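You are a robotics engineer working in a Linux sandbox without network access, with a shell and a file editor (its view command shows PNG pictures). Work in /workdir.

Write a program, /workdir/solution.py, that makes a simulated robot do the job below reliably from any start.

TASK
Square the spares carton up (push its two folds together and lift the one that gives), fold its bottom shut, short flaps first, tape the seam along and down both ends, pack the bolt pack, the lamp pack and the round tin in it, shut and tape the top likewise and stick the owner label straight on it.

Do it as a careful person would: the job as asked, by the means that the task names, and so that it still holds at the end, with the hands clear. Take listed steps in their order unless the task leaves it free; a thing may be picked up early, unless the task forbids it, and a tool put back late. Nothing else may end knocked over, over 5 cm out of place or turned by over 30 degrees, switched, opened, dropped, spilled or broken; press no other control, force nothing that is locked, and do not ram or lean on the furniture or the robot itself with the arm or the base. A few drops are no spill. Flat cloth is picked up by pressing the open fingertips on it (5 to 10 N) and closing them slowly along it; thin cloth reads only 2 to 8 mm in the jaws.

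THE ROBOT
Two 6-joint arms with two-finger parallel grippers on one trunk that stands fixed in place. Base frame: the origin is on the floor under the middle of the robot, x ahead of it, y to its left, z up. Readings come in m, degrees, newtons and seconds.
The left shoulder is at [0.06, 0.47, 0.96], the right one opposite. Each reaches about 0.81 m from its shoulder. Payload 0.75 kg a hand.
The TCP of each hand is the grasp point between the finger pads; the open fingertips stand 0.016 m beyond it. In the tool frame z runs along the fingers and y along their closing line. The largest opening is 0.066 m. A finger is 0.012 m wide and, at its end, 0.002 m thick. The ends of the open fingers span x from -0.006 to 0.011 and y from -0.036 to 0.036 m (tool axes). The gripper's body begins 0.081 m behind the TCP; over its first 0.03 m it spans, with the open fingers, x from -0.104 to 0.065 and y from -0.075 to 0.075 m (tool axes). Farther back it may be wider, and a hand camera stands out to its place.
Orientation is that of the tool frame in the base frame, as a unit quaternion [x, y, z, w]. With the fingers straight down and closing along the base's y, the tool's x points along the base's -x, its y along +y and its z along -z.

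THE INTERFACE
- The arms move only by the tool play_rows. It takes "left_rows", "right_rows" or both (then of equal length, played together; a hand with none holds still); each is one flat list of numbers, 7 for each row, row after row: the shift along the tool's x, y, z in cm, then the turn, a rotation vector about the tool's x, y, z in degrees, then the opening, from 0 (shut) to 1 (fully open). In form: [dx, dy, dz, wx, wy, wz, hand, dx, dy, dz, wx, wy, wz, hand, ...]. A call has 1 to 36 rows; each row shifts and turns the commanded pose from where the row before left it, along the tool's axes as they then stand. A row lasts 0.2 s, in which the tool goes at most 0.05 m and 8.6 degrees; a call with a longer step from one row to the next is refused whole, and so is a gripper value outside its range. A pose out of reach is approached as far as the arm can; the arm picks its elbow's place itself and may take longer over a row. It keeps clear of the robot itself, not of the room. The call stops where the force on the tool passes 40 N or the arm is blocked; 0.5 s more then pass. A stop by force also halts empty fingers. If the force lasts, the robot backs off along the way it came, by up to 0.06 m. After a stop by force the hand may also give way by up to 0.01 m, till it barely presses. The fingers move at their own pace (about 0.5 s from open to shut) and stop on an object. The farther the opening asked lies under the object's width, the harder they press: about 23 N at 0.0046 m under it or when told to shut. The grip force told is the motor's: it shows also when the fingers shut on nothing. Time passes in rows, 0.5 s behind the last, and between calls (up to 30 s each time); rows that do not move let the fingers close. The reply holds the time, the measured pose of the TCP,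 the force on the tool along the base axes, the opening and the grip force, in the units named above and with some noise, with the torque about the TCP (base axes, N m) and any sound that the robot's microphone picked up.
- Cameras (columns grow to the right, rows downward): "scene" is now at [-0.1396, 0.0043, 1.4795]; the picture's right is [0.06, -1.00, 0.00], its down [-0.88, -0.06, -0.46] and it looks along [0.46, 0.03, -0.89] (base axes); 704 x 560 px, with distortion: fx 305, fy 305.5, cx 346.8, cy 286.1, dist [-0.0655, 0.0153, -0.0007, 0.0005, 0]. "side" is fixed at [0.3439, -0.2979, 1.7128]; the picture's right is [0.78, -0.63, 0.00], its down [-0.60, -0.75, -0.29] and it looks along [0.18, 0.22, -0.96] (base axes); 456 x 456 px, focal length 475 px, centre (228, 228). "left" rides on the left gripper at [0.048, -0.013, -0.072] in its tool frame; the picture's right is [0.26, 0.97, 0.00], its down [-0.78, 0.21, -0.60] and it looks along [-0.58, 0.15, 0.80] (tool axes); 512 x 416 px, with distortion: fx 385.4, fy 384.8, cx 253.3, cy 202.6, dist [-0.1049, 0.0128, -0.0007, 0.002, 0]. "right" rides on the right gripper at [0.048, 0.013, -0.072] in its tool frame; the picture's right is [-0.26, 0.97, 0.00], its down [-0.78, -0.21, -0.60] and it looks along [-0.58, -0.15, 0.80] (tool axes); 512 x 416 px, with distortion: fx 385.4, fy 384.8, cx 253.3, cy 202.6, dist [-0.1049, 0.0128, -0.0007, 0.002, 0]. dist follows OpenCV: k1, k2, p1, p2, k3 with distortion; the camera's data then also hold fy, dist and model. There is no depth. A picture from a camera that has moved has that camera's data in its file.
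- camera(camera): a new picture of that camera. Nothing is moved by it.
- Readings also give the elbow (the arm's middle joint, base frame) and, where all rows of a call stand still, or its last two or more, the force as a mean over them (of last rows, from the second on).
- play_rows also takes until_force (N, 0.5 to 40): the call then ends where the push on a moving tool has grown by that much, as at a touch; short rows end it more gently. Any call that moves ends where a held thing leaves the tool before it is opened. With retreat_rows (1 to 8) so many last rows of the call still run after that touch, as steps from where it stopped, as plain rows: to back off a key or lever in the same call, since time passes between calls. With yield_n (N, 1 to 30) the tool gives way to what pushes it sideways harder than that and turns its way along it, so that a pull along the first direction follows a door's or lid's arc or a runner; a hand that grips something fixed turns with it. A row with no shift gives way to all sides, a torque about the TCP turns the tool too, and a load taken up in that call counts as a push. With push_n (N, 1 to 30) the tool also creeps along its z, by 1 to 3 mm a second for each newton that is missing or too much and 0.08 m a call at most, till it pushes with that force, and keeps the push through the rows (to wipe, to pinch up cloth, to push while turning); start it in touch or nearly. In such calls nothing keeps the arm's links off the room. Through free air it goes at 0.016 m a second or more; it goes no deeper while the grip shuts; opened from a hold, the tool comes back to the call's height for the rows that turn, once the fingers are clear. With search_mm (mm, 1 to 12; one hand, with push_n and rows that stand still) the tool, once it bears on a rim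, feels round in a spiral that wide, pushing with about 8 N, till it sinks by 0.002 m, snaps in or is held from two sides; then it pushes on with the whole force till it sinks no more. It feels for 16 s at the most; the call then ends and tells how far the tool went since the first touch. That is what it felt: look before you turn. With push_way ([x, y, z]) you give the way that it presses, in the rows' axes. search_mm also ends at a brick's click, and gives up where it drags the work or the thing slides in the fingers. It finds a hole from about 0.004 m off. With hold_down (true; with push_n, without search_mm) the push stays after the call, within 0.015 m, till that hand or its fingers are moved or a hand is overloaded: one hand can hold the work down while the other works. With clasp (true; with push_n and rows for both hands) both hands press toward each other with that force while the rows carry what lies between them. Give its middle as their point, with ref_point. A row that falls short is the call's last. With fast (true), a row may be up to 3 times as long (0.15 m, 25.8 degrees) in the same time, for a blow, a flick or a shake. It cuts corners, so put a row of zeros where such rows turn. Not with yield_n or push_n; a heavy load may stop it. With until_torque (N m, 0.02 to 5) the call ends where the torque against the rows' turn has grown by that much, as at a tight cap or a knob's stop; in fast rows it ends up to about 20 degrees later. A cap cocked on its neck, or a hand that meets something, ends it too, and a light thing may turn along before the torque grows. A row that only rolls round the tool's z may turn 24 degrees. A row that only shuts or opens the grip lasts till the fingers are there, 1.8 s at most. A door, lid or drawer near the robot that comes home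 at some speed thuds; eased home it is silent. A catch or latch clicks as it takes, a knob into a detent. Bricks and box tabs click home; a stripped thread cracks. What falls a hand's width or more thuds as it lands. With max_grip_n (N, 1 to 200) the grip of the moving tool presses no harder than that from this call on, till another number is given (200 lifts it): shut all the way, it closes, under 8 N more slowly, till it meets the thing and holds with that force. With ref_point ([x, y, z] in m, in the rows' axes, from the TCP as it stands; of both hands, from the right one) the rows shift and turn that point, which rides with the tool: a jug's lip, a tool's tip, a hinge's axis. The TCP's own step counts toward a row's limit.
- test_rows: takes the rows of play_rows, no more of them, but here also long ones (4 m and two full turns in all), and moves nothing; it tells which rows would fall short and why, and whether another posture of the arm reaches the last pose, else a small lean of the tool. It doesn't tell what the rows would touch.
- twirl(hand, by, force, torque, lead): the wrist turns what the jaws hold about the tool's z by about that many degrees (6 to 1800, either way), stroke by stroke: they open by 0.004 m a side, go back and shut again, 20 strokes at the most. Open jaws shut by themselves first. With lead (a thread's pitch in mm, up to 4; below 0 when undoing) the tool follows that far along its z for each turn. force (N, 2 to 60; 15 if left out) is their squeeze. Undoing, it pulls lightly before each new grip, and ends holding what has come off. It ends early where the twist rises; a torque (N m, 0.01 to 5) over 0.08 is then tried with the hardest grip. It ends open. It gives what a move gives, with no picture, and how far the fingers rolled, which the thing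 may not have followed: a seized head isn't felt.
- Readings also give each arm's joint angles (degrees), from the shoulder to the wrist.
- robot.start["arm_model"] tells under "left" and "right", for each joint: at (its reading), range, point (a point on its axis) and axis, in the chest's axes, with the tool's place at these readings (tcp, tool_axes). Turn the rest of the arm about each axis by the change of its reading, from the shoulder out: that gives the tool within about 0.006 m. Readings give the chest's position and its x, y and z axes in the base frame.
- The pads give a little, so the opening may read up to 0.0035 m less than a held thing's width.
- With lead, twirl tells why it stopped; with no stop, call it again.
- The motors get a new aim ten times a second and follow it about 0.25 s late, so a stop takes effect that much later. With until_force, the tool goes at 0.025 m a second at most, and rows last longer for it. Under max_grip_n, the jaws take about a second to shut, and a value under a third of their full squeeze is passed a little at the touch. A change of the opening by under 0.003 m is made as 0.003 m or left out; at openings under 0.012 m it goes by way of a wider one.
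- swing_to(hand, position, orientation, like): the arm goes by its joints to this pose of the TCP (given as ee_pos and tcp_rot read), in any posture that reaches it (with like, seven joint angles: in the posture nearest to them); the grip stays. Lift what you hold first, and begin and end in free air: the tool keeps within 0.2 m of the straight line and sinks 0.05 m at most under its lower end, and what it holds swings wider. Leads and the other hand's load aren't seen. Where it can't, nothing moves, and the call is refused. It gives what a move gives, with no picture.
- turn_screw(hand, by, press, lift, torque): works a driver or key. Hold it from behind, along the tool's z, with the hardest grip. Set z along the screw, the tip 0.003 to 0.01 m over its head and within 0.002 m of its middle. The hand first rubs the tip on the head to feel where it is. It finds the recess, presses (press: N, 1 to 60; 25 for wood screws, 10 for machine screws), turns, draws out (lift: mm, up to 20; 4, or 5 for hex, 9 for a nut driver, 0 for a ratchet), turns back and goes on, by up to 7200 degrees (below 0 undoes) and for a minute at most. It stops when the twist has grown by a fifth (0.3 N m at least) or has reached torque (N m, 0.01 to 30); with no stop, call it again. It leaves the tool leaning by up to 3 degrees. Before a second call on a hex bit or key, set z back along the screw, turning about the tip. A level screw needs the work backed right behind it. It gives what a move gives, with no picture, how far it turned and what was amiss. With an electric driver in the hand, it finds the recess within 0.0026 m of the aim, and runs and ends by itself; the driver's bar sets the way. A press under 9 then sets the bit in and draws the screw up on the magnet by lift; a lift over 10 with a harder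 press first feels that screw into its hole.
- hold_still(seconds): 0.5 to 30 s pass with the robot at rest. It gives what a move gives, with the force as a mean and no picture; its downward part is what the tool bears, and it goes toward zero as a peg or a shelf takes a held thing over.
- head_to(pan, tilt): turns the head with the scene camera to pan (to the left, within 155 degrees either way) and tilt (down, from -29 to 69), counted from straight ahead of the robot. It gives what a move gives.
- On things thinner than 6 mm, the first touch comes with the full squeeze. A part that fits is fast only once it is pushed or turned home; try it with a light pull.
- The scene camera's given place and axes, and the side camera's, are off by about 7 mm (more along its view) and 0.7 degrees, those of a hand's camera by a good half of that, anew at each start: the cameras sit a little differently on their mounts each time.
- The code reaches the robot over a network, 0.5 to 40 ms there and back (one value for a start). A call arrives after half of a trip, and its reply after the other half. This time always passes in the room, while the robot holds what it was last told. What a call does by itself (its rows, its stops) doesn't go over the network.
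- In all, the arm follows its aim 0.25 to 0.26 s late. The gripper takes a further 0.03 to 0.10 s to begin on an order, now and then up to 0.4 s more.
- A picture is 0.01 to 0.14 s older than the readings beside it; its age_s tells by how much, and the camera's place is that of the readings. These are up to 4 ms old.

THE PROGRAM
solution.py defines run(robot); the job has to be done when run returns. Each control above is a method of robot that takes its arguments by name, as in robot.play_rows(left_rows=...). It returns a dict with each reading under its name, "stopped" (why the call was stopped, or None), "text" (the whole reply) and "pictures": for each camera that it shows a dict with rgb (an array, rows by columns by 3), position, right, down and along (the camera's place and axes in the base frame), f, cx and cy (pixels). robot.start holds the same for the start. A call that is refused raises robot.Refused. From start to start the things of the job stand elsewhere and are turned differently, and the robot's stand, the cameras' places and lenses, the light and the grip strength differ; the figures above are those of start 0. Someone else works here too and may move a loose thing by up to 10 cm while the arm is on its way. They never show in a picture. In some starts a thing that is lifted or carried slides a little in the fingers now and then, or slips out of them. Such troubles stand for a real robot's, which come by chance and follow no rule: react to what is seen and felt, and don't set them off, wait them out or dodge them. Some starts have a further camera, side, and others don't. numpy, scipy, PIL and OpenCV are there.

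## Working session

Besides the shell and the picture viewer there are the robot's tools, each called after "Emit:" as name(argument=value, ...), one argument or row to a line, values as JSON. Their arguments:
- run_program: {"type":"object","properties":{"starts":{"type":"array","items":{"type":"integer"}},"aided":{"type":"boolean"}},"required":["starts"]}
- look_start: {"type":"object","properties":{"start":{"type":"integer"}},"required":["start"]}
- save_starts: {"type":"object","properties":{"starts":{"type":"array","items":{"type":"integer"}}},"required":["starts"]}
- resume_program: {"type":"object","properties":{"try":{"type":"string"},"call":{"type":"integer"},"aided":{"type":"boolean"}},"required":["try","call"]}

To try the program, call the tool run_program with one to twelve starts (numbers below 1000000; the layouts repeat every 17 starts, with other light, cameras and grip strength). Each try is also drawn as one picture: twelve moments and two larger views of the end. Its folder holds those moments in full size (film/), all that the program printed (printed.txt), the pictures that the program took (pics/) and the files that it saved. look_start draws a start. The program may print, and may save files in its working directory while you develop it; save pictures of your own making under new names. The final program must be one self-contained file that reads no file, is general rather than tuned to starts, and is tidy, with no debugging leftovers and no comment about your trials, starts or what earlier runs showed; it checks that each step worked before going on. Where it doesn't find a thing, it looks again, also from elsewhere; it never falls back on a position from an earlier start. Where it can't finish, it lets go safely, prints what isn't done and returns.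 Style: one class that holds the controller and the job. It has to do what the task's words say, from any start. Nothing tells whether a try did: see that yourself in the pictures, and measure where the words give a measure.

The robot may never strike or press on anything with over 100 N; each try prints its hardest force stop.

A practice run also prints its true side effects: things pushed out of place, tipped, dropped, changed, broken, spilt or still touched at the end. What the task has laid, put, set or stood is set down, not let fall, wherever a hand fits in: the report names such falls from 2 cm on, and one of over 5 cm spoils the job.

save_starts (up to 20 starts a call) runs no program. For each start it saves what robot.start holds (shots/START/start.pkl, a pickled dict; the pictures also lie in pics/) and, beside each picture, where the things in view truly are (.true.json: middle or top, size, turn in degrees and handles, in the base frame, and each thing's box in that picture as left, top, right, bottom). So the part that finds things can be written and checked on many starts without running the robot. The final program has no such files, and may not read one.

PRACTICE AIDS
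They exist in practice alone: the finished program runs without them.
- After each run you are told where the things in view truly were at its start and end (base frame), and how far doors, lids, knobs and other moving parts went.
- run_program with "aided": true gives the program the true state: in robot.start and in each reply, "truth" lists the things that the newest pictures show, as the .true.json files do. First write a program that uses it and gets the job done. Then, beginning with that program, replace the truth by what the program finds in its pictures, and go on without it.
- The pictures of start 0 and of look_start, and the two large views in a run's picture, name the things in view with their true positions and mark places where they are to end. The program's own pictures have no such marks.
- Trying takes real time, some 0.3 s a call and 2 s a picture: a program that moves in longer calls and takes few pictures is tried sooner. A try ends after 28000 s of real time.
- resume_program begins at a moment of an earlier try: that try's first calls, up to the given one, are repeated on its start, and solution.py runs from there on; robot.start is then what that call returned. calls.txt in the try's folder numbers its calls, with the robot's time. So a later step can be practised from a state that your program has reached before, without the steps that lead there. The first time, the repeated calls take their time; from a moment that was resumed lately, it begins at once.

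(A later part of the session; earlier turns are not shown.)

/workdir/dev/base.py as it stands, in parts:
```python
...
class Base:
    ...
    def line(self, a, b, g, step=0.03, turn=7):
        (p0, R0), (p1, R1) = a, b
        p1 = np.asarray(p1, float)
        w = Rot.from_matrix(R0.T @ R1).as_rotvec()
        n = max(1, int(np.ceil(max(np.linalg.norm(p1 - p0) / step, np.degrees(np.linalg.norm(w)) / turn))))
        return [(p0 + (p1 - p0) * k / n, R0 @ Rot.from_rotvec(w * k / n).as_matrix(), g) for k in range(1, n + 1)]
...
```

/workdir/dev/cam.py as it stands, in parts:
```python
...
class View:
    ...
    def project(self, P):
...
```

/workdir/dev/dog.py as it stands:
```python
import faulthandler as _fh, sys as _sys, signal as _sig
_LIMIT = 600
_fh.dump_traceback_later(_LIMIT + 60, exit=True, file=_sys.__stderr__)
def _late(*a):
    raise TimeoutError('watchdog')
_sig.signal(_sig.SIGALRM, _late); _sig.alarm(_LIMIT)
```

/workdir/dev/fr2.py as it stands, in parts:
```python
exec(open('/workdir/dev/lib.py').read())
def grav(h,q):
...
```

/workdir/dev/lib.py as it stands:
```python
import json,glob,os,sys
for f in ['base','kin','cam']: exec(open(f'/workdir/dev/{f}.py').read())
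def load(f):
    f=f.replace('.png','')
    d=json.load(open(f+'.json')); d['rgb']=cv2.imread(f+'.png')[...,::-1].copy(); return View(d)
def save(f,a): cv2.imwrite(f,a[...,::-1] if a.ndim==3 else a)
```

```bash
cd /workdir; grep . runs/008_start1/printed.txt | cut -d'|' -f1 | paste - - ; python3 dev/fr2.py
```

```text
(0, 0, 6) t313.9 L[360 530 740] e[ 0 0 -1] F[1 0 2] w0 	(0, 0, 3) t314.6 L[360 530 737] e[ 0 0 -1] F[1 0 3] w0 
(0, 0, 0) t315.3 L[360 530 735] e[0 0 0] F[ 0 -1 7] w0 	(0, 0, -3) t316.1 L[360 530 735] e[0 0 3] F[-3 -2 19] w0 
(0, 0, -6) t316.8 L[360 530 735] e[0 0 6] F[-6 -4 25] w0 	(0, 0, -9) t317.5 L[360 530 735] e[0 0 9] F[-9 -4 36] w0 
STOP stopped in row 1 (right hand): the force on the tool passed its limit at 42 N (the readings are from after the stop); the commanded pose is now the measured one	(0, 0, -12) t318.1 L[360 530 735] e[0 0 0] F[0 0 4] w0 
STOP stopped in row 4 (left hand): the force on the tool passed its limit at 56 N (the readings are from after the stop); the commanded pose is now the measured one	(0, 0, -15) t319.5 L[361 532 735] e[0 0 0] F[2 1 0] w0 
STOP stopped in row 4 (right hand): the force on the tool passed its limit at 53 N (the readings are from after the stop); the commanded pose is now the measured one	(0, 0, -18) t320.8 L[362 531 735] e[0 0 0] F[-1 1 5] w0 
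STOP stopped in row 5 (right hand): the force on the tool passed its limit at 51 N (the readings are from after the stop); the commanded pose is now the measured one	(0, 10, -18) t322.3 L[362 531 735] e[0 0 0] F[-1 0 8] w0 
STOP stopped in row 5 (right hand): the force on the tool passed its limit at 50 N (the readings are from after the stop); the commanded pose is now the measured one	(0, 20, -18) t323.8 L[362 531 735] e[0 0 0] F[-1 1 6] w0 
STOP stopped in row 4 (right hand): the force on the tool passed its limit at 52 N (the readings are from after the stop); the commanded pose is now the measured one	(0, 0, -18) t325.1 L[362 531 735] e[0 0 0] F[1 1 5] w0 
STOP stopped in row 5 (right hand): the force on the tool passed its limit at 51 N (the readings are from after the stop); the commanded pose is now the measured one	(0, -10, -18) t326.5 L[362 531 735] e[0 0 0] F[2 1 4] w0 
STOP stopped in row 5 (right hand): the force on the tool passed its limit at 44 N (the readings are from after the stop); the commanded pose is now the measured one	(0, -20, -18) t328.0 L[362 531 735] e[0 0 0] F[0 0 3] w0 
STOP stopped in row 4 (right hand): the force on the tool passed its limit at 52 N (the readings are from after the stop); the commanded pose is now the measured one	(0, 0, -18) t329.4 L[362 531 735] e[0 0 0] F[-1 0 6] w0 
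STOP stopped in row 5 (right hand): the force on the tool passed its limit at 50 N (the readings are from after the stop); the commanded pose is now the measured one	(8, 0, -18) t330.7 L[362 532 735] e[0 0 0] F[2 1 5] w0 
STOP stopped in row 4 (right hand): the force on the tool passed its limit at 48 N (the readings are from after the stop); the commanded pose is now the measured one	(0, 0, -18) t332.0 L[362 531 735] e[0 0 0] F[-5 0 20] w0 
STOP stopped in row 5 (right hand): the force on the tool passed its limit at 52 N (the readings are from after the stop); the commanded pose is now the measured one	(-8, 0, -18) t333.4 L[362 531 735] e[0 0 0] F[-3 0 5] w0 
STOP stopped in row 4 (right hand): the force on the tool passed its limit at 50 N (the readings are from after the stop); the commanded pose is now the measured one	(0, 0, -18) t334.7 L[362 531 735] e[0 0 0] F[-1 0 6] w0 
(0, 0, -10) t335.9 L[362 531 735] e[ 2 1 10] F[-11 -1 34] w0 	(0, 0, 6) t346.8 L[598 530 740] e[-2 0 -1] F[-5 -2 3] w0 
(0, 0, 3) t347.5 L[598 531 737] e[-2 1 -1] F[-6 -1 4] w0 	(0, 0, 0) t348.2 L[598 531 737] e[-2 1 2] F[-8 -2 8] w0 
(0, 0, -3) t349.0 L[599 530 737] e[-1 0 5] F[-13 -2 15] w0 	(0, 0, -6) t349.7 L[599 530 737] e[-1 0 8] F[-16 -2 19] w0 
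(0, 0, -9) t350.4 L[600 530 737] e[ 0 0 11] F[-19 -2 23] w0 	(0, 0, -12) t351.1 L[601 531 737] e[ 1 1 14] F[-22 -3 25] w0 
(0, 0, -15) t351.9 L[602 531 737] e[ 2 1 17] F[-23 -4 28] w0 	STOP stopped in row 1 (left hand): the force on the tool passed its limit at 40 N (the readings are from after the stop); the commanded pose is now the measured one
(0, 0, -18) t352.8 L[603 531 737] e[0 0 0] F[-2 0 4] w0 	(0, 10, -18) t354.4 L[606 531 737] e[ 6 -9 20] F[-23 -6 29] w1 
(0, 20, -18) t355.5 L[607 532 737] e[ 7 -18 20] F[-22 -8 27] w0 	(0, 0, -18) t357.0 L[608 533 737] e[ 8 3 20] F[-13 0 23] w0 
(0, -10, -18) t358.1 L[608 533 737] e[ 8 13 20] F[-13 2 22] w0 	(0, -20, -18) t359.4 L[609 533 737] e[ 9 23 20] F[-12 3 21] w0 
(0, 0, -18) t360.9 L[609 532 737] e[ 9 2 20] F[-12 -2 20] w0 	STOP stopped in row 2 (right hand): the force on the tool passed its limit at 40 N (the readings are from after the stop); the commanded pose is now the measured one
(8, 0, -18) t362.2 L[612 533 737] e[0 0 0] F[0 0 4] w0 	(0, 0, -18) t363.7 L[613 533 737] e[13 3 20] F[ 0 0 12] w0 
(-8, 0, -18) t364.6 L[611 532 738] e[19 2 21] F[12 2 5] w0 	(0, 0, -18) t365.5 L[612 532 737] e[12 2 20] F[-8 -1 14] w0 
(0, 0, -10) t366.5 L[611 533 738] e[11 3 13] F[5 2 4] w0 	
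left fric[0.29 0.09 0.14 0.16 0.12 0.4 ] | fg[ 0.    0.1   0.11  0.1   0.18 -0.32] | grav[ 0.   -0.14 -0.16 -0.77 -0.31  0.16] | c[ 0.03 -0.14 -0.    0.03 -0.05  0.14] | res[0.1  0.16 0.22 0.26 0.14 0.28] | res[0.14 0.17 0.25 0.26 0.2  0.32]
   3dof [ 67.53 166.47 172.11  -9.76 141.27  -0.    -0.41] 2.66
   6dof [ 39.59 147.8  101.89 -11.75  17.48   3.23  -0.4 ] 2.93
   w1,0.03 [ 39.44 153.36 109.36 -14.35  19.1    3.53  -0.41] 2.86
   w1,0.1 [ 42.5  191.41 157.91 -31.89  34.3    1.4   -0.49] 2.7
   w0.05,0.03 [ 53.78 169.46 151.35 -43.71 100.84 -17.09  -0.4 ] 2.46
   w0.02,0.03 [ 63.62 169.79 168.82 -16.9  157.94 -17.08  -0.4 ] 2.51
right fric[0.29 0.13 0.29 0.24 0.16 0.31] | fg[ 0.    0.1   0.06 -0.06 -0.12  1.07] | grav[ 0.   -0.16 -0.13 -0.69 -0.55 -0.32] | c[-0.09 -0.42  0.16  0.15 -0.   -0.02] | res[0.14 0.2  0.23 0.18 0.21 0.31] | res[0.17 0.27 0.35 0.21 0.22 0.29]
   3dof [ 80.6  129.59 199.45 188.72 141.18   0.    -0.48] 2.8
   6dof [ 58.86  75.17  86.57  47.7   41.88 -53.64  -0.47] 4.48
   w1,0.03 [ 50.34  84.21 100.98  40.65  45.89 -48.43  -0.48] 4.22
   w1,0.1 [ 39.29 131.44 182.84  -6.6   64.29 -11.3   -0.57] 3.25
   w0.05,0.03 [ 48.31 118.3  172.91 122.82 159.49  -7.64  -0.47] 2.85
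   w0.02,0.03 [ 69.04 127.73 197.24 172.04 176.    77.5   -0.49] 2.68
```

```bash
cd /workdir; mkdir -p src; cat > src/a_geom.py <<'E'
"""Erects, tapes, packs, closes and labels the spares carton with two arms."""
from types import SimpleNamespace

import cv2
import numpy as np
from scipy.optimize import least_squares
from scipy.spatial.transform import Rotation

X, Y, Z = np.eye(3)
HANDS = ('left', 'right')
TABLE = 0.72

# The arms: geometry, joint limits, servo stiffness (N m / rad) and lag (degrees).
SIDE = {'left': -1.0, 'right': 1.0}
SHOULDER = {'left': np.array([0.06, 0.47, 0.96]), 'right': np.array([0.06, -0.47, 0.96])}
UPPER, FORE, HAND, CRANK = 0.3058, 0.3, 0.1997, 11.23
LIMITS = np.array([[-172, 172], [-101, 69], [14, 175], [-172, 172], [-102, 123], [-172, 172]], float)
STIFFNESS = np.array([65.0, 150.0, 150.0, 80.0, 100.0, 15.0])
FRICTION = np.array([0.24, 0.10, 0.19, 0.15, 0.12, 0.33])
LOAD_FRICTION = np.array([0.0, 0.095, 0.085, 0.0, 0.0, 0.0])
DROOP = np.array([0.0, 0.16, 0.14, 0.7, 0.4, 0.0])
TIP, JAW = 0.015, 0.066


# ------------------------------------------------------------------ geometry

def unit(v):
    v = np.asarray(v, float)
    return v / np.linalg.norm(v)


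def frame(z, y=None, x=None):
    """Axes (as columns) with the given z, and y or x as near as possible to the given one."""
    z = unit(z)
    if y is None:
        y = np.cross(z, x)
    x = unit(np.cross(y, z))
    return np.column_stack([x, np.cross(z, x), z])


def cos(deg):
    return np.cos(np.radians(deg))


def sin(deg):
    return np.sin(np.radians(deg))


def rx(deg):
    c, s = cos(deg), sin(deg)
    return np.array([[1.0, 0, 0], [0, c, -s], [0, s, c]])


def ry(deg):
    c, s = cos(deg), sin(deg)
    return np.array([[c, 0, s], [0, 1.0, 0], [-s, 0, c]])


def rz(deg):
    c, s = cos(deg), sin(deg)
    return np.array([[c, -s, 0], [s, c, 0], [0, 0, 1.0]])


def turned(vector):
    """The rotation matrix of a rotation vector in degrees."""
    return cv2.Rodrigues(np.radians(np.asarray(vector, float)))[0]


def turn_of(R):
    """The rotation vector, in degrees, of a rotation matrix."""
    return Rotation.from_matrix(R).as_rotvec(degrees=True)


def heading(v):
    return float(np.degrees(np.arctan2(v[1], v[0])))


def wrap(deg, period=360.0):
    return (deg + period / 2) % period - period / 2


def chain(hand, q):
    """The TCP, the tool's axes, and a point and an axis of each joint."""
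    s = SIDE[hand]
    R1 = rz(s * q[0])
    elbow = SHOULDER[hand] + UPPER * (R1 @ ry(q[1] + CRANK))[:, 2]
    R3 = R1 @ ry(q[1] + q[2])
    wrist = elbow + FORE * R3[:, 2]
    R5 = R3 @ rz(s * q[3]) @ ry(q[4])
    R = R5 @ rz(s * q[5])
    points = np.array([SHOULDER[hand], SHOULDER[hand], elbow, wrist, wrist, wrist])
    axes = np.array([s * Z, R1[:, 1], R1[:, 1], s * R3[:, 2], R5[:, 1], s * R[:, 2]])
    return wrist + HAND * R[:, 2], R, points, axes


def fk(hand, q):
    return chain(hand, q)[:2]


def ik(hand, p, R, near=None):
    """Joint angles for a tool pose, or None: the wrist bent down, or as near as can be to `near`."""
    s = SIDE[hand]
    w = np.asarray(p) - HAND * R[:, 2] - SHOULDER[hand]
    c = (w @ w - UPPER ** 2 - FORE ** 2) / (2 * UPPER * FORE)
    if abs(c) > 1:
        return None
    e = np.arccos(c)
    lean = np.arctan2(np.hypot(w[0], w[1]), w[2]) - np.arctan2(FORE * np.sin(e), UPPER + FORE * np.cos(e))
    q1, q2, q3 = heading(w), np.degrees(lean) - CRANK, np.degrees(e) + CRANK
    M = (rz(q1) @ ry(q2 + q3)).T @ R
    q = np.array([s * q1, q2, q3, s * heading(M[:, 2]), np.degrees(np.arccos(np.clip(M[2, 2], -1, 1))),
                  s * heading([-M[2, 0], M[2, 1]])])
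    if near is None:
        return q
    flipped = np.array([*q[:3], wrap(q[3] + 180), -q[4], wrap(q[5] + 180)])
    return min(q, flipped, key=lambda a: np.abs(a - near).sum())


def margin(q):
    """How far, in degrees, a posture is from the nearest joint limit."""
    return -99.0 if q is None else float(min((q - LIMITS[:, 0]).min(), (LIMITS[:, 1] - q).min()))


def way(p, R, grip=None, push=(0, 0, 0)):
    """A waypoint: tool pose, opening in m (None keeps it) and the force to push with."""
    return SimpleNamespace(p=np.asarray(p, float), R=R, grip=grip, push=np.asarray(push, float))


def tip_way(p, R, grip=None, push=(0, 0, 0)):
    """A waypoint given by the place of the fingertips."""
    return way(np.asarray(p, float) - TIP * R[:, 2], R, grip, push)


E
cat > src/d_motion.py <<'E'
class Packer:
    """The controller of both arms, and the job."""

    def __init__(self, robot):
        self.robot = robot
        self.reply = robot.start
        self.arm = {}
        for hand in HANDS:
            arm = self.arm[hand] = SimpleNamespace(
                offset=np.zeros(6), shift=np.zeros(3), mount=np.zeros(6), slip=np.zeros(6), push=np.zeros(3),
                load=(0.0, np.zeros(3)), grip=self.width(hand), command=self.reading(hand))
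            arm.q = self.joints(hand)

    # -------------------------------------------------------------- the arms

    def reading(self, hand):
        return (np.array(self.reply[hand + '_ee_pos']),
                Rotation.from_quat(self.reply[hand + '_tcp_rot']).as_matrix())

    def width(self, hand):
        return float(self.reply[hand + '_gripper_width'])

    def force(self, hand):
        return np.array(self.reply[hand + '_force'])

    def read_joints(self, hand):
        """The joint readings, sharpened by the finer reading of the TCP."""
        q = np.delete(np.array(self.reply[hand + '_joint angles'], float), 2)
        p, _, points, axes = chain(hand, q)
        J = np.radians(np.cross(axes, p - points).T)
        return q + J.T @ np.linalg.solve(J @ J.T + 4e-6 * np.eye(3), self.reading(hand)[0] - p)

    def joints(self, hand):
        return self.read_joints(hand) + self.arm[hand].offset

    def placed(self, hand, q):
        p, R = fk(hand, q)
        return p + self.arm[hand].shift, R

    def pose(self, hand):
        """Where the tool truly is."""
        return self.placed(hand, self.joints(hand))

    def aim(self, hand):
        """Where the tool was last sent."""
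        return self.placed(hand, self.arm[hand].q)

    def solve(self, hand, p, R, near=None):
        return ik(hand, p - self.arm[hand].shift, R, near)

    def lead(self, hand, q, slip, push):
        """How far the command must lead the joints against friction, weight and a wanted push."""
        p, R, points, axes = chain(hand, q)
        mass, centre = self.arm[hand].load

        def torque(at, force):
            return (np.cross(at - points, force) * axes).sum(1)

        own = (torque((points[1] + points[2]) / 2, -7.85 * Z) * [1, 1, 0, 0, 0, 0]
               + torque((points[2] + points[3]) / 2, -7.36 * Z) * [1, 1, 1, 0, 0, 0]
               + torque(points[3] + R @ [-0.015, 0, 0.09], -7.36 * Z))
        carried = torque(p + R @ centre, -9.81 * mass * Z)
        return (slip * (FRICTION + LOAD_FRICTION * np.abs(own + carried)) - DROOP * own
                + np.degrees((torque(p, push) - carried) / STIFFNESS))

    def play(self, paths, **options):
        """Plays lists of (joints, opening, push), one list a hand. Returns why it stopped, or None."""
        count = max(len(path) for path in paths.values())
        steps = {hand: [] for hand in paths}
        for hand, path in paths.items():
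            arm = self.arm[hand]
            before, slip = arm.q, arm.slip
            for q, grip, push in path + path[-1:] * (count - len(path)):
                slip = np.clip(slip + (q - before) / 0.15, -1, 1)
                steps[hand].append((fk(hand, q - arm.offset + self.lead(hand, q, slip, push)), grip))
                before = q
            arm.q, arm.slip, arm.push = before, slip, path[-1][2]
        rows = {hand: [] for hand in paths}
        for k in range(count):
            moves = {}
            for hand in paths:
                (p0, R0), ((p, R), _) = self.arm[hand].command, steps[hand][k]
                moves[hand] = (R0, p - p0, turn_of(R0.T @ R))
                self.arm[hand].command = (p, R)
            parts = 1 + int(max(max(np.linalg.norm(d) / 0.049, np.linalg.norm(w) / 8.5) for _, d, w in moves.values()))
            for hand, (R0, d, w) in moves.items():
                opening = float(np.clip(steps[hand][k][1] / JAW, 0, 1))
                for i in range(parts):
                    rows[hand].append([*((R0 @ turned(w * i / parts)).T @ d * 100 / parts), *(w / parts), opening])
        total = len(next(iter(rows.values())))
        for part in np.array_split(np.arange(total), -(-total // 36)):
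            self.reply = self.robot.play_rows(
                **{hand + '_rows': [float(v) for i in part for v in rows[hand][i]] for hand in paths}, **options)
            for hand in paths:
                self.arm[hand].grip = rows[hand][part[-1]][6] * JAW
            if self.reply['stopped']:
                for hand in paths:
                    self.take_over(hand)
                return self.reply['stopped']
        return None

    def take_over(self, hand):
        """Starts afresh from the measured pose, as the robot does after a stop."""
        arm = self.arm[hand]
        arm.command, arm.q = self.reading(hand), self.joints(hand)
        arm.slip, arm.push = np.zeros(6), np.zeros(3)

    def plan(self, goals, speed, spin, start=None):
        """Joint paths along straight lines through the waypoints, the hands in step; None if out of reach."""
        state, paths = {}, {hand: [] for hand in goals}
        for hand in goals:
            arm = self.arm[hand]
            q = arm.q if start is None else start[hand]
            state[hand] = (q, way(*self.placed(hand, q), arm.grip, arm.push))
        for k in range(max(len(ways) for ways in goals.values())):
            legs = {}
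            for hand, ways in goals.items():
                a, b = state[hand][1], ways[min(k, len(ways) - 1)]
                legs[hand] = (a, b, turn_of(a.R.T @ b.R))
            count = max(1, int(np.ceil(5 * max(max(np.linalg.norm(b.p - a.p) / speed, np.linalg.norm(w) / spin)
                                               for a, b, w in legs.values()) - 1e-6)))
            for hand, (a, b, w) in legs.items():
                q, grip = state[hand][0], a.grip if b.grip is None else b.grip
                for t in np.arange(1, count + 1) / count:
                    before, q = q, self.solve(hand, a.p + t * (b.p - a.p), a.R @ turned(t * w), q)
                    if margin(q) < 0 or np.abs(q - before).max() > 50:
                        return None
                    paths[hand].append((q, grip, a.push + t * (b.push - a.push)))
                state[hand] = (q, way(b.p, b.R, grip, b.push))
        return paths

    def move(self, speed=0.15, spin=35.0, options=None, **goals):
        """Moves one hand or both through waypoints. Returns why it stopped, or None."""
        goals = {hand: ways if isinstance(ways, list) else [ways] for hand, ways in goals.items()}
        paths = self.plan(goals, speed, spin)
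        if paths is None:
            raise RuntimeError('a pose is out of reach of the ' + ' or '.join(goals) + ' arm')
        return self.play(paths, **(options or {}))

    def swing(self, **goals):
        """Moves by the joints to postures, given as (joints, opening)."""
        paths = {}
        for hand, (q, grip) in goals.items():
            q0 = self.arm[hand].q
            poses = [fk(hand, q0 + t * (q - q0)) for t in np.linspace(0, 1, 9)]
            count = 1 + int(8 * max(max(np.linalg.norm(b[0] - a[0]) / 0.04, np.linalg.norm(turn_of(a[1].T @ b[1])) / 8)
                                    for a, b in zip(poses, poses[1:])))
            count = max(count, int(np.abs(q - q0).max() / 12))
            grip = self.arm[hand].grip if grip is None else grip
            paths[hand] = [(q0 + (q - q0) * k / count, grip, np.zeros(3)) for k in range(1, count + 1)]
        return self.play(paths)

    def trim(self, *hands, gain=0.7):
        """In free air: learns from the miss how the robot's command differs from the one kept here."""
        for hand in hands:
            arm = self.arm[hand]
            (p, R), (p0, R0) = fk(hand, self.read_joints(hand)), fk(hand, arm.q - arm.offset)
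            arm.command = (arm.command[0] + gain * (p - p0), turned(gain * turn_of(R @ R0.T)) @ arm.command[1])

    def settle(self, *hands, within=0.0012, tries=3):
        """In free air: corrects the hands until they are where they were sent."""
        for _ in range(tries):
            paths = {}
            for hand in hands:
                arm = self.arm[hand]
                if np.linalg.norm(self.pose(hand)[0] - self.aim(hand)[0]) > within:
                    self.trim(hand)
                    paths[hand] = [(arm.q, arm.grip, arm.push)]
                    arm.q = self.joints(hand)
            if not paths:
                return
            self.play(paths)

    def jaws(self, force=None, **openings):
        """Opens or shuts the jaws where they are."""
        options = {} if force is None else {'max_grip_n': force}
        return self.play({hand: [(self.arm[hand].q, grip, self.arm[hand].push)] * 2
                          for hand, grip in openings.items()}, **options)

    def shifted(self, hand, by, grip=None):
        p, R = self.aim(hand)
        return way(p + by, R, grip)

E
cat > dev/dev.py <<'E'

import pickle, time, traceback
np.set_printoptions(precision=4, suppress=True, linewidth=200)
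DOWN = frame(-Z, Y)
class Spy:
    def __init__(self, robot, n=0):
        self.r, self.n, self.start, self.Refused = robot, n, robot.start, robot.Refused
        self.truth = robot.start.get('truth', [])
    def __getattr__(self, name):
        f = getattr(self.r, name)
        def g(**k):
            r = f(**k)
            self.n += 1
            self.truth = r.get('truth', self.truth)
            extra = [l for l in r['text'].split('\n') if not l.startswith(('t:', 'left_', 'right_', 'left joints', 'right joints', 'chest', 'head', 'taken', 'stops so far'))]
            if extra: print(f'   #{self.n}', ' / '.join(extra).replace(' (the readings are from after the stop); the commanded pose is now the measured one', '')[:200])
            return r
        return g

class Dev(Packer):
    def __init__(self, robot, resume=None, call=0):
        Packer.__init__(self, Spy(robot, call))
        self.states = {}
        if resume:
            import glob
            S = pickle.load(open(glob.glob(f'/workdir/runs/{resume}*/states.pkl')[0], 'rb'))
            k = max(n for n in S if n <= call)
            self.__dict__.update(pickle.loads(S[k]))
            self.states = {n: v for n, v in S.items() if n <= k}
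    def keep(self):
        self.states[self.robot.n] = pickle.dumps({k: v for k, v in self.__dict__.items() if k not in ('robot', 'reply', 'states') and not k.startswith('_')})
    def play(self, paths, **o):
        r = Packer.play(self, paths, **o)
        self.keep()
        return r
    def move(self, speed=0.15, spin=35.0, options=None, **goals):
        try:
            return Packer.move(self, speed, spin, options, **goals)
        except RuntimeError:
            for h, g in goals.items():
                print('   from', h, self.arm[h].q.round())
                for w in (g if isinstance(g, list) else [g])[:14]:
                    q = self.solve(h, w.p, w.R); print('   ', w.p, None if q is None else q.round())
            raise
    def T(self):
        return {t['name'].replace('spares carton', '').strip(): t for t in self.robot.truth}
    def see(self, tag, cams=(), hands=HANDS):
        for c in cams: self.robot.camera(camera=c)
        T = self.T()
        s = f"#{self.robot.n} {tag}"
        for h in hands:
            p, R = self.pose(h)
            s += f" {h[0].upper()}{(p*1000).round().astype(int)}e{((p-self.aim(h)[0])*1000).round().astype(int)}F{np.round(self.force(h)).astype(int)}w{self.width(h)*1000:.0f}"
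        if '' in T: s += f" | C{(np.array(T['']['centre'])*1000).astype(int)} y{T[''].get('yaw')} t{T[''].get('tilt')}"
        s += ' ' + ' '.join(''.join(w[0] for w in n.split()[:2]) + f"{t['now']:.0f}" for n, t in sorted(T.items()) if 'now' in t and abs(t['now']) > 1.5)
        print(' '.join(s.split()).replace('[ ', '['), flush=True)
        self.keep()
        return T

def run(robot):
    b = Dev(robot, *RESUME)
    try:
        main(b)
    except Exception:
        print(''.join(traceback.format_exc().splitlines(True)[-12:]))
    pickle.dump(b.states, open('states.pkl', 'wb'))
    if QUIET: print('\n' * 3000)
RESUME = ()
QUIET = False
E
cat > mk <<'E'
#!/bin/bash
cd /workdir; cat dev/dog.py src/[a-y]*.py dev/dev.py "$@" > solution.py; python3 -m py_compile solution.py; grep -n "^ *while " solution.py; true
E
cat > dev/e5.py <<'E'
def lean(h, deg):
    return rx(SIDE[h] * deg) @ frame(-Z, x=[0, -SIDE[h], 0])
def main(b):
    b.arm['left'].offset = np.array([1.51, -0.09, 0.31, -2.77, -2.22, -0.73]); b.arm['right'].offset = np.array([-0.28, 0.0, 0.15, -1.13, 1.27, -1.36])
    for h in HANDS: b.arm[h].q = b.joints(h)
    b.move(left=way([0.30, 0.45, 1.0], DOWN), right=way([0.30, -0.45, 1.0], DOWN)); b.trim(*HANDS)
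    b.reply = b.robot.head_to(pan=0, tilt=50)
    b.see('look', ['scene'])
    def tip(h, y, z, deg, push=(0, 0, 0)):
        return tip_way([0.445, y, z + 0.006 * sin(deg)], lean(h, deg), 0.046, push)
    b.move(left=tip('left', 0.182, 0.85, 0), right=tip('right', -0.255, 0.85, 20)); b.see('hi'); b.trim(*HANDS)
    b.move(left=tip('left', 0.182, 0.735, 0), right=tip('right', -0.255, 0.735, 20))
    b.see('above'); b.settle(*HANDS); b.see('above')
    b.move(left=tip('left', 0.182, 0.72, 0, (0, 0, -3)), right=tip('right', -0.255, 0.7225, 20), speed=0.03)
    b.see('down')
    b.move(right=tip('right', -0.245, 0.7225, 20, (0, 5, 0)), speed=0.02)
    b.see('push')
    for f in (8, 12, 16, 20, 24, 28, 32):
        b.move(left=tip('left', 0.182, 0.72, 0, (0, -f * 0.8, -5)), right=[tip('right', -0.245, 0.745, 20, (0, f, 1 + f * 0.05))], speed=0.02)
        T = b.see(f'f{f}')
        if T['left wall']['now'] > 6: break
    b.see('end', ['side', 'right'])
E
./mk dev/e5.py
```

```text
(no output)
```

Emit:
run_program(
  starts=[1],
  aided=true,
)

```text
start 1: the program ran to its end; ended at 20 s after 19 calls; force stops 0; side effects: spares carton right is still touched; spares label feed is still touched; spares carton left is still touched; picture: runs/009_start1/film.png
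truly, at the start (base frame, m): spares carton middle [0.445, 0.05, 0.722], turned -90.0 degrees; bolt pack middle [0.424, 0.384, 0.737], turned -80.0 degrees; spares carton inside top [0.4, 0.05, 0.808], turned -90.0 degrees; lamp pack middle [0.333, -0.32, 0.74], turned -93.0 degrees; round tin middle [0.318, 0.305, 0.735], turned -167.0 degrees; owner label middle [0.485, 0.265, 0.795], turned -90.0 degrees; spares carton back bottom flap middle [0.351, -0.12, 0.732], turned to 0.0 degrees (shut 90.0, open 0.0); label feeder middle [0.511, 0.265, 0.757], turned -90.0 degrees; spares carton left bottom flap middle [0.355, 0.085, 0.729], turned to 0.0 degrees (shut 90.0, open 0.0); spares carton left wall middle [0.445, 0.085, 0.729], turned to 2.0 degrees (shut 90.0, open 0.0); spares carton front bottom flap middle [0.351, 0.05, 0.722], turned to 0.0 degrees (shut 90.0, open 0.0); spares carton back wall middle [0.445, -0.12, 0.732], turned to 178.0 degrees (shut 90.0, open 0.0); spares carton left top flap middle [0.535, 0.085, 0.729], turned to 0.0 degrees (shut 90.0, open 0.0); spares carton front top flap middle [0.539, 0.05, 0.722], turned to 0.0 degrees (shut 90.0, open 0.0); spares carton back top flap middle [0.539, -0.12, 0.732], turned to 0.0 degrees (shut 90.0, open 0.0)
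truly, at the end (base frame, m): spares carton middle [0.446, 0.054, 0.73], turned -89.0 degrees; bolt pack middle [0.424, 0.384, 0.737], turned -80.0 degrees; spares carton inside top [0.401, 0.059, 0.817], turned -89.0 degrees; lamp pack middle [0.333, -0.32, 0.74], turned -93.0 degrees; round tin middle [0.318, 0.305, 0.735], turned -167.0 degrees; owner label middle [0.485, 0.266, 0.795], turned -90.0 degrees; spares carton left wall middle [0.446, 0.089, 0.735], turned to 2.0 degrees (shut 90.0, open 0.0); spares carton right wall middle [0.45, -0.151, 0.747], turned to 2.0 degrees (shut 90.0, open 0.0); label feeder middle [0.511, 0.265, 0.757], turned -90.0 degrees; spares carton left bottom flap middle [0.356, 0.088, 0.734], turned to 0.0 degrees (shut 90.0, open 0.0); spares carton back wall middle [0.449, -0.115, 0.752], turned to 178.0 degrees (shut 90.0, open 0.0); spares carton right bottom flap middle [0.36, -0.152, 0.747], turned to -0.0 degrees (shut 90.0, open 0.0); spares carton left top flap middle [0.536, 0.091, 0.735], turned to 0.0 degrees (shut 90.0, open 0.0); spares carton right top flap middle [0.539, -0.149, 0.747], turned to -0.0 degrees (shut 90.0, open 0.0); spares carton front bottom flap middle [0.352, 0.052, 0.73], turned to 0.2 degrees (shut 90.0, open 0.0); red tape gun middle [0.519, -0.371, 0.749], turned 10.0 degrees
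truly, parts that move: spares carton back bottom flap turns from 90 (shut) to 0 (open) degrees: 0 at the start, 0 to 0 on the way, 0 at the end; spares carton left bottom flap turns from 90 (shut) to 0 (open) degrees: 0 at the start, 0 to 0 on the way, 0 at the end; spares carton left wall turns from 90 (shut) to 0 (open) degrees: 2 at the start, 2 to 2 on the way, 2 at the end; spares carton front bottom flap turns from 90 (shut) to 0 (open) degrees: 0 at the start, 0 to 0.2 on the way, 0.2 at the end; spares carton back wall turns from 90 (shut) to 0 (open) degrees: 178 at the start, 178 to 178 on the way, 178 at the end; spares carton left top flap turns from 90 (shut) to 0 (open) degrees: 0 at the start, 0 to 0 on the way, 0 at the end; spares carton front top flap turns from 90 (shut) to 0 (open) degrees: 0 at the start, 0 to 0 on the way, 0 at the end; spares carton back top flap turns from 90 (shut) to 0 (open) degrees: 0 at the start, 0 to 0 on the way, 0 at the end
#3 look L[301 448 1002]e[1 -2 2]F[6 -1 2]w66 R[299 -449 1000]e[-1 1 0]F[6 1 2]w66 | C[445 50 722] y-90.0 t0 bw178
#4 hi L[447 185 867]e[2 3 2]F[-8 6 0]w46 R[445 -262 869]e[0 -2 2]F[-8 -2 1]w46 | C[445 50 722] y-90.0 t0 bw178 lw2
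#5 above L[447 179 754]e[2 -3 4]F[0 0 5]w46 R[446 -258 752]e[1 2 1]F[-4 -2 3]w46 | C[445 50 722] y-90.0 t0 bw178 lw2
#8 above L[446 179 753]e[1 -3 3]F[4 -6 9]w46 R[444 -260 751]e[-1 0 0]F[4 2 -3]w46 | C[445 50 722] y-90.0 t0 bw178 lw2
#9 down L[442 175 736]e[-3 -7 1]F[0 -4 13]w46 R[442 -260 738]e[-3 0 0]F[-5 -1 5]w46 | C[445 50 722] y-90.0 t0 bw178 lw2
#10 push L[442 175 736]e[-3 -7 1]F[-2 -3 14]w46 R[442 -247 739]e[-3 3 0]F[-4 -7 2]w46 | C[445 53 722] y-90.0 t0 bw178 lw2
#11 f8 L[442 176 736]e[-3 -6 1]F[-5 7 17]w46 R[443 -246 765]e[-2 4 3]F[6 -5 -6]w46 | C[445 54 729] y-89.0 t4 bw178 lw2
#12 f12 L[442 176 736]e[-3 -6 1]F[-5 11 18]w46 R[443 -246 765]e[-2 4 4]F[4 -10 -4]w46 | C[445 54 729] y-89.0 t4 bw178 lw2
#13 f16 L[442 176 736]e[-3 -6 1]F[-1 11 16]w46 R[443 -246 765]e[-2 4 4]F[1 -16 -5]w46 | C[445 54 729] y-89.0 t4 bw178 lw2
#14 f20 L[442 176 736]e[-3 -6 1]F[0 16 18]w46 R[443 -246 765]e[-2 4 4]F[1 -20 -3]w46 | C[445 54 730] y-89.0 t4 bw178 lw2
#15 f24 L[442 176 736]e[-3 -6 1]F[-7 22 14]w46 R[444 -246 765]e[-1 5 4]F[6 -24 -3]w46 | C[445 54 730] y-89.0 t4 bw178 lw2
   #16 stopped in row 1 (right hand): the arm was blocked (hand on something outside); the commanded pose is now the measured one
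#16 f28 L[442 176 736]e[0 0 0]F[0 0 1]w46 R[443 -247 765]e[0 0 0]F[0 -1 -1]w46 | C[445 54 730] y-89.0 t4 bw178 lw2
   #17 stopped in row 2 (right hand): the arm was blocked (hand on something outside); the commanded pose is now the measured one
#17 f32 L[442 176 736]e[0 0 0]F[3 -2 0]w46 R[446 -247 766]e[0 0 0]F[-2 -2 -2]w46 | C[446 54 730] y-89.0 t4 bw178 lw2
#19 end L[442 176 736]e[0 0 0]F[3 -2 0]w46 R[446 -247 766]e[0 0 0]F[-2 -2 -2]w46 | C[446 54 730] y-89.0 t4 bw178 lw2 rw2
```

```bash
cd /workdir; cat > dev/fg.py <<'E'
exec(open('/workdir/dev/lib.py').read())
S=pickle.load(open('runs/004_start1/states.pkl','rb'))
dq=np.array([-0.28, 0.0, 0.15, -1.13, 1.27, -1.36]); c=np.array([0.0482,0.0127,-0.0722]); C=np.array([-0.2574,0.9663,-0.0008,-0.7749,-0.2069,-0.5972,-0.5773,-0.1531,0.8021]).reshape(3,3).T
out=[]
for n,tcp in (('006',[0.446,0.163,0.952]),('009',[0.446,0.161,0.950])):
    v=load(f'runs/004_start1/pics/{n}_right')
    R=v.R@C.T; p=v.p-R@c
    q=ik('right',p,R); p,R=fk('right',q+dq); v.p=p+R@(c+[0.0039,-0.0002,-0.0055]); v.R=R@C
    xs=np.arange(-0.13,0.13,0.0003); zs=np.arange(0.2,-0.03,-0.0003)
    P=np.stack(np.broadcast_arrays(xs[None,:],0.0,zs[:,None]),-1)+tcp
    uv=v.project(P).astype(np.float32); im=cv2.remap((255*(v.rgb/255)**0.6).astype(np.uint8),uv[...,0],uv[...,1],cv2.INTER_CUBIC)
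    for a in range(-12,13,2):
        u=int((a/100+0.13)/0.0003); cv2.line(im,(u,0),(u,2000),(255,0,0) if a==0 else (0,160,255),1); cv2.putText(im,str(a*10),(u+2,12),0,0.4,(255,255,0))
    for a in range(-2,20,2):
        u=int((0.2-a/100)/0.0003); cv2.line(im,(0,u),(2000,u),(255,0,0) if a==0 else (0,160,255),1); cv2.putText(im,str(a*10),(2,u-2),0,0.4,(255,255,0))
    out.append(im)
save('v/a.png',np.hstack(out))
E
python3 dev/fg.py
```

```text
(no output)
```

View /workdir/v/a.png

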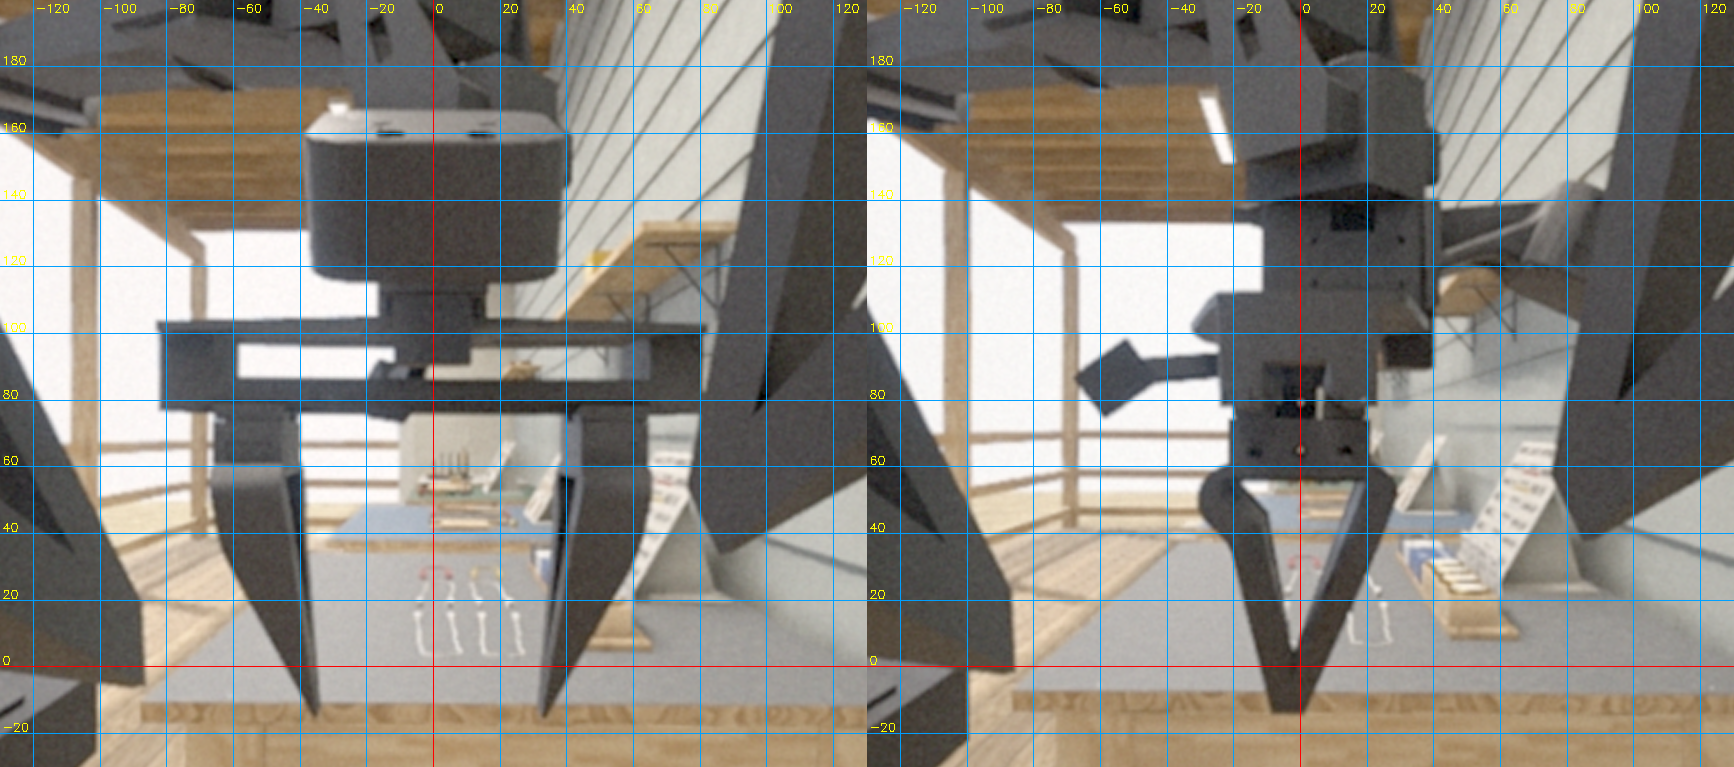

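```bash
cd /workdir
cat > dev/e5.py <<'E'
def lean(h, deg):
    return rx(SIDE[h] * deg) @ frame(-Z, x=[0, -SIDE[h], 0])
RESUME = ('009', 8)
def main(b):
    def tip(h, y, z, deg, push=(0, 0, 0)):
        return tip_way([0.445, y, z + 0.009 * sin(deg)], lean(h, deg), 0.046, push)
    b.see('go', ['scene'])
    b.move(left=tip('left', 0.181, 0.723, 0), right=tip('right', -0.295, 0.76, 5), speed=0.05)
    b.move(left=tip('left', 0.135, 0.723, 0), speed=0.03); b.see('slid')
    y = b.T()['']['centre'][1] if '' in b.T() else 0.008
    b.move(left=[tip('left', y + 0.126, 0.726, 25), tip('left', y + 0.123, 0.72, 25, (0, 0, -2))], right=tip('right', y - 0.30, 0.7225, 8), speed=0.03); b.see('down')
    b.move(right=tip('right', y - 0.293, 0.7225, 8, (0, 5, 0)), speed=0.02)
    b.see('push')
    for f in (8, 12, 16, 20, 24):
        b.move(left=tip('left', y + 0.123, 0.72, 25, (0, -f * 0.8, -2)), right=[tip('right', y - 0.293, 0.745, 8, (0, f, 1 + f * 0.05))], speed=0.02)
        T = b.see(f'f{f}')
        if T['back wall']['now'] < 174: break
    b.see('end', ['left', 'right'])
E
./mk dev/e5.py
```

```text
(no output)
```

Emit:
resume_program(
  try="009_start1",
  call=8,
  aided=true,
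)

```text
start 1: the program ran to its end; ended at 23 s after 12 calls; force stops 0; side effects: spares label is still touched; spares carton left is still touched; picture: runs/010_start1/film.png
truly, at the start (base frame, m): spares carton middle [0.445, 0.05, 0.722], turned -90.0 degrees; bolt pack middle [0.424, 0.384, 0.737], turned -80.0 degrees; spares carton inside top [0.4, 0.05, 0.808], turned -90.0 degrees; lamp pack middle [0.333, -0.32, 0.74], turned -93.0 degrees; round tin middle [0.318, 0.305, 0.735], turned -167.0 degrees; owner label middle [0.485, 0.265, 0.795], turned -90.0 degrees; spares carton back bottom flap middle [0.351, -0.12, 0.732], turned to 0.0 degrees (shut 90.0, open 0.0); label feeder middle [0.511, 0.265, 0.757], turned -90.0 degrees; spares carton left bottom flap middle [0.355, 0.085, 0.729], turned to 0.0 degrees (shut 90.0, open 0.0); spares carton left wall middle [0.445, 0.085, 0.729], turned to 2.0 degrees (shut 90.0, open 0.0); spares carton front bottom flap middle [0.351, 0.05, 0.722], turned to 0.0 degrees (shut 90.0, open 0.0); spares carton back wall middle [0.445, -0.12, 0.732], turned to 178.0 degrees (shut 90.0, open 0.0); spares carton left top flap middle [0.535, 0.085, 0.729], turned to 0.0 degrees (shut 90.0, open 0.0); spares carton front top flap middle [0.539, 0.05, 0.722], turned to 0.0 degrees (shut 90.0, open 0.0); spares carton back top flap middle [0.539, -0.12, 0.732], turned to 0.0 degrees (shut 90.0, open 0.0)
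truly, at the end (base frame, m): spares carton middle [0.446, 0.032, 0.722], turned -89.0 degrees; bolt pack middle [0.424, 0.384, 0.737], turned -80.0 degrees; spares carton inside top [0.401, 0.031, 0.808], turned -89.0 degrees; lamp pack middle [0.333, -0.32, 0.74], turned -93.0 degrees; round tin middle [0.318, 0.305, 0.735], turned -167.0 degrees; owner label middle [0.485, 0.265, 0.795], turned -90.0 degrees; spares carton left wall middle [0.445, 0.067, 0.729], turned to 2.0 degrees (shut 90.0, open 0.0); spares carton right wall middle [0.448, -0.174, 0.725], turned to 2.0 degrees (shut 90.0, open 0.0); spares carton left bottom flap middle [0.356, 0.066, 0.729], turned to 0.0 degrees (shut 90.0, open 0.0); spares carton back wall middle [0.448, -0.138, 0.732], turned to 178.0 degrees (shut 90.0, open 0.0); spares carton right bottom flap middle [0.358, -0.174, 0.725], turned to -0.1 degrees (shut 90.0, open 0.0); spares carton right top flap middle [0.538, -0.172, 0.725], turned to -0.1 degrees (shut 90.0, open 0.0); spares carton left top flap middle [0.535, 0.068, 0.729], turned to 0.0 degrees (shut 90.0, open 0.0); label feeder middle [0.511, 0.265, 0.757], turned -90.0 degrees; red tape gun middle [0.519, -0.371, 0.749], turned 10.0 degrees; spares carton front bottom flap middle [0.352, 0.031, 0.722], turned to 0.0 degrees (shut 90.0, open 0.0)
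truly, parts that move: spares carton back bottom flap turns from 90 (shut) to 0 (open) degrees: 0 at the start, 0 to 0.2 on the way, 0.2 at the end; spares carton left bottom flap turns from 90 (shut) to 0 (open) degrees: 0 at the start, 0 to 0 on the way, 0 at the end; spares carton left wall turns from 90 (shut) to 0 (open) degrees: 2 at the start, 2 to 2 on the way, 2 at the end; spares carton front bottom flap turns from 90 (shut) to 0 (open) degrees: 0 at the start, 0 to 0 on the way, 0 at the end; spares carton back wall turns from 90 (shut) to 0 (open) degrees: 178 at the start, 178 to 178 on the way, 178 at the end; spares carton left top flap turns from 90 (shut) to 0 (open) degrees: 0 at the start, 0 to 0 on the way, 0 at the end; spares carton front top flap turns from 90 (shut) to 0 (open) degrees: 0 at the start, 0 to 0 on the way, -0 at the end; spares carton back top flap turns from 90 (shut) to 0 (open) degrees: 0 at the start, 0 to 0.2 on the way, 0.2 at the end
#9 go L[447 179 753]e[2 -3 3]F[4 -4 9]w46 R[444 -260 751]e[-1 0 0]F[4 2 -4]w46 | C[445 50 722] y-90.0 t0 bw178 lw2
#11 slid L[454 158 737]e[9 23 -1]F[-7 11 10]w46 R[444 -297 777]e[-1 -1 1]F[-2 -1 -4]w46 | C[449 35 722] y-91.0 t0 bw178 lw2
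#12 down L[437 153 745]e[-8 -12 7]F[-9 0 20]w46 R[446 -268 740]e[1 -1 1]F[-4 -4 5]w46 | C[446 31 722] y-90.0 t0 bw178 lw2
#13 push L[437 153 743]e[-8 -12 6]F[-10 2 19]w46 R[446 -268 740]e[1 -8 1]F[-9 -14 8]w46 | C[446 31 722] y-90.0 t0 bw178 lw2
#14 f8 L[437 153 743]e[-8 -11 6]F[-11 9 23]w46 R[447 -267 762]e[2 -7 1]F[2 -11 -6]w46 | C[447 32 728] y-89.0 t3 bw178 lw2
#15 f12 L[437 153 743]e[-8 -11 6]F[-12 13 21]w46 R[447 -266 763]e[2 -6 2]F[5 -15 -5]w46 | C[447 32 728] y-89.0 t3 bw178 lw2
#16 f16 L[437 153 743]e[-8 -11 5]F[-15 17 20]w46 R[447 -266 764]e[2 -6 3]F[2 -21 -4]w46 | C[447 32 729] y-89.0 t3 bw178 lw2
#17 f20 L[437 154 743]e[-8 -11 5]F[-19 24 21]w46 R[447 -266 764]e[2 -6 3]F[3 -22 -4]w46 | C[447 32 729] y-89.0 t3 bw178 lw2
   #18 stopped in row 1 (right hand): the arm was blocked (hand on something outside); the commanded pose is now the measured one
#18 f24 L[435 153 743]e[0 0 0]F[-5 2 5]w46 R[446 -266 764]e[0 0 0]F[-2 -2 0]w46 | C[446 32 722] y-89.0 t0 bw178 lw2
#20 end L[435 153 743]e[0 0 0]F[-5 2 5]w46 R[446 -266 764]e[0 0 0]F[-2 -2 0]w46 | C[446 32 722] y-89.0 t0 bw178 lw2 rw2
```

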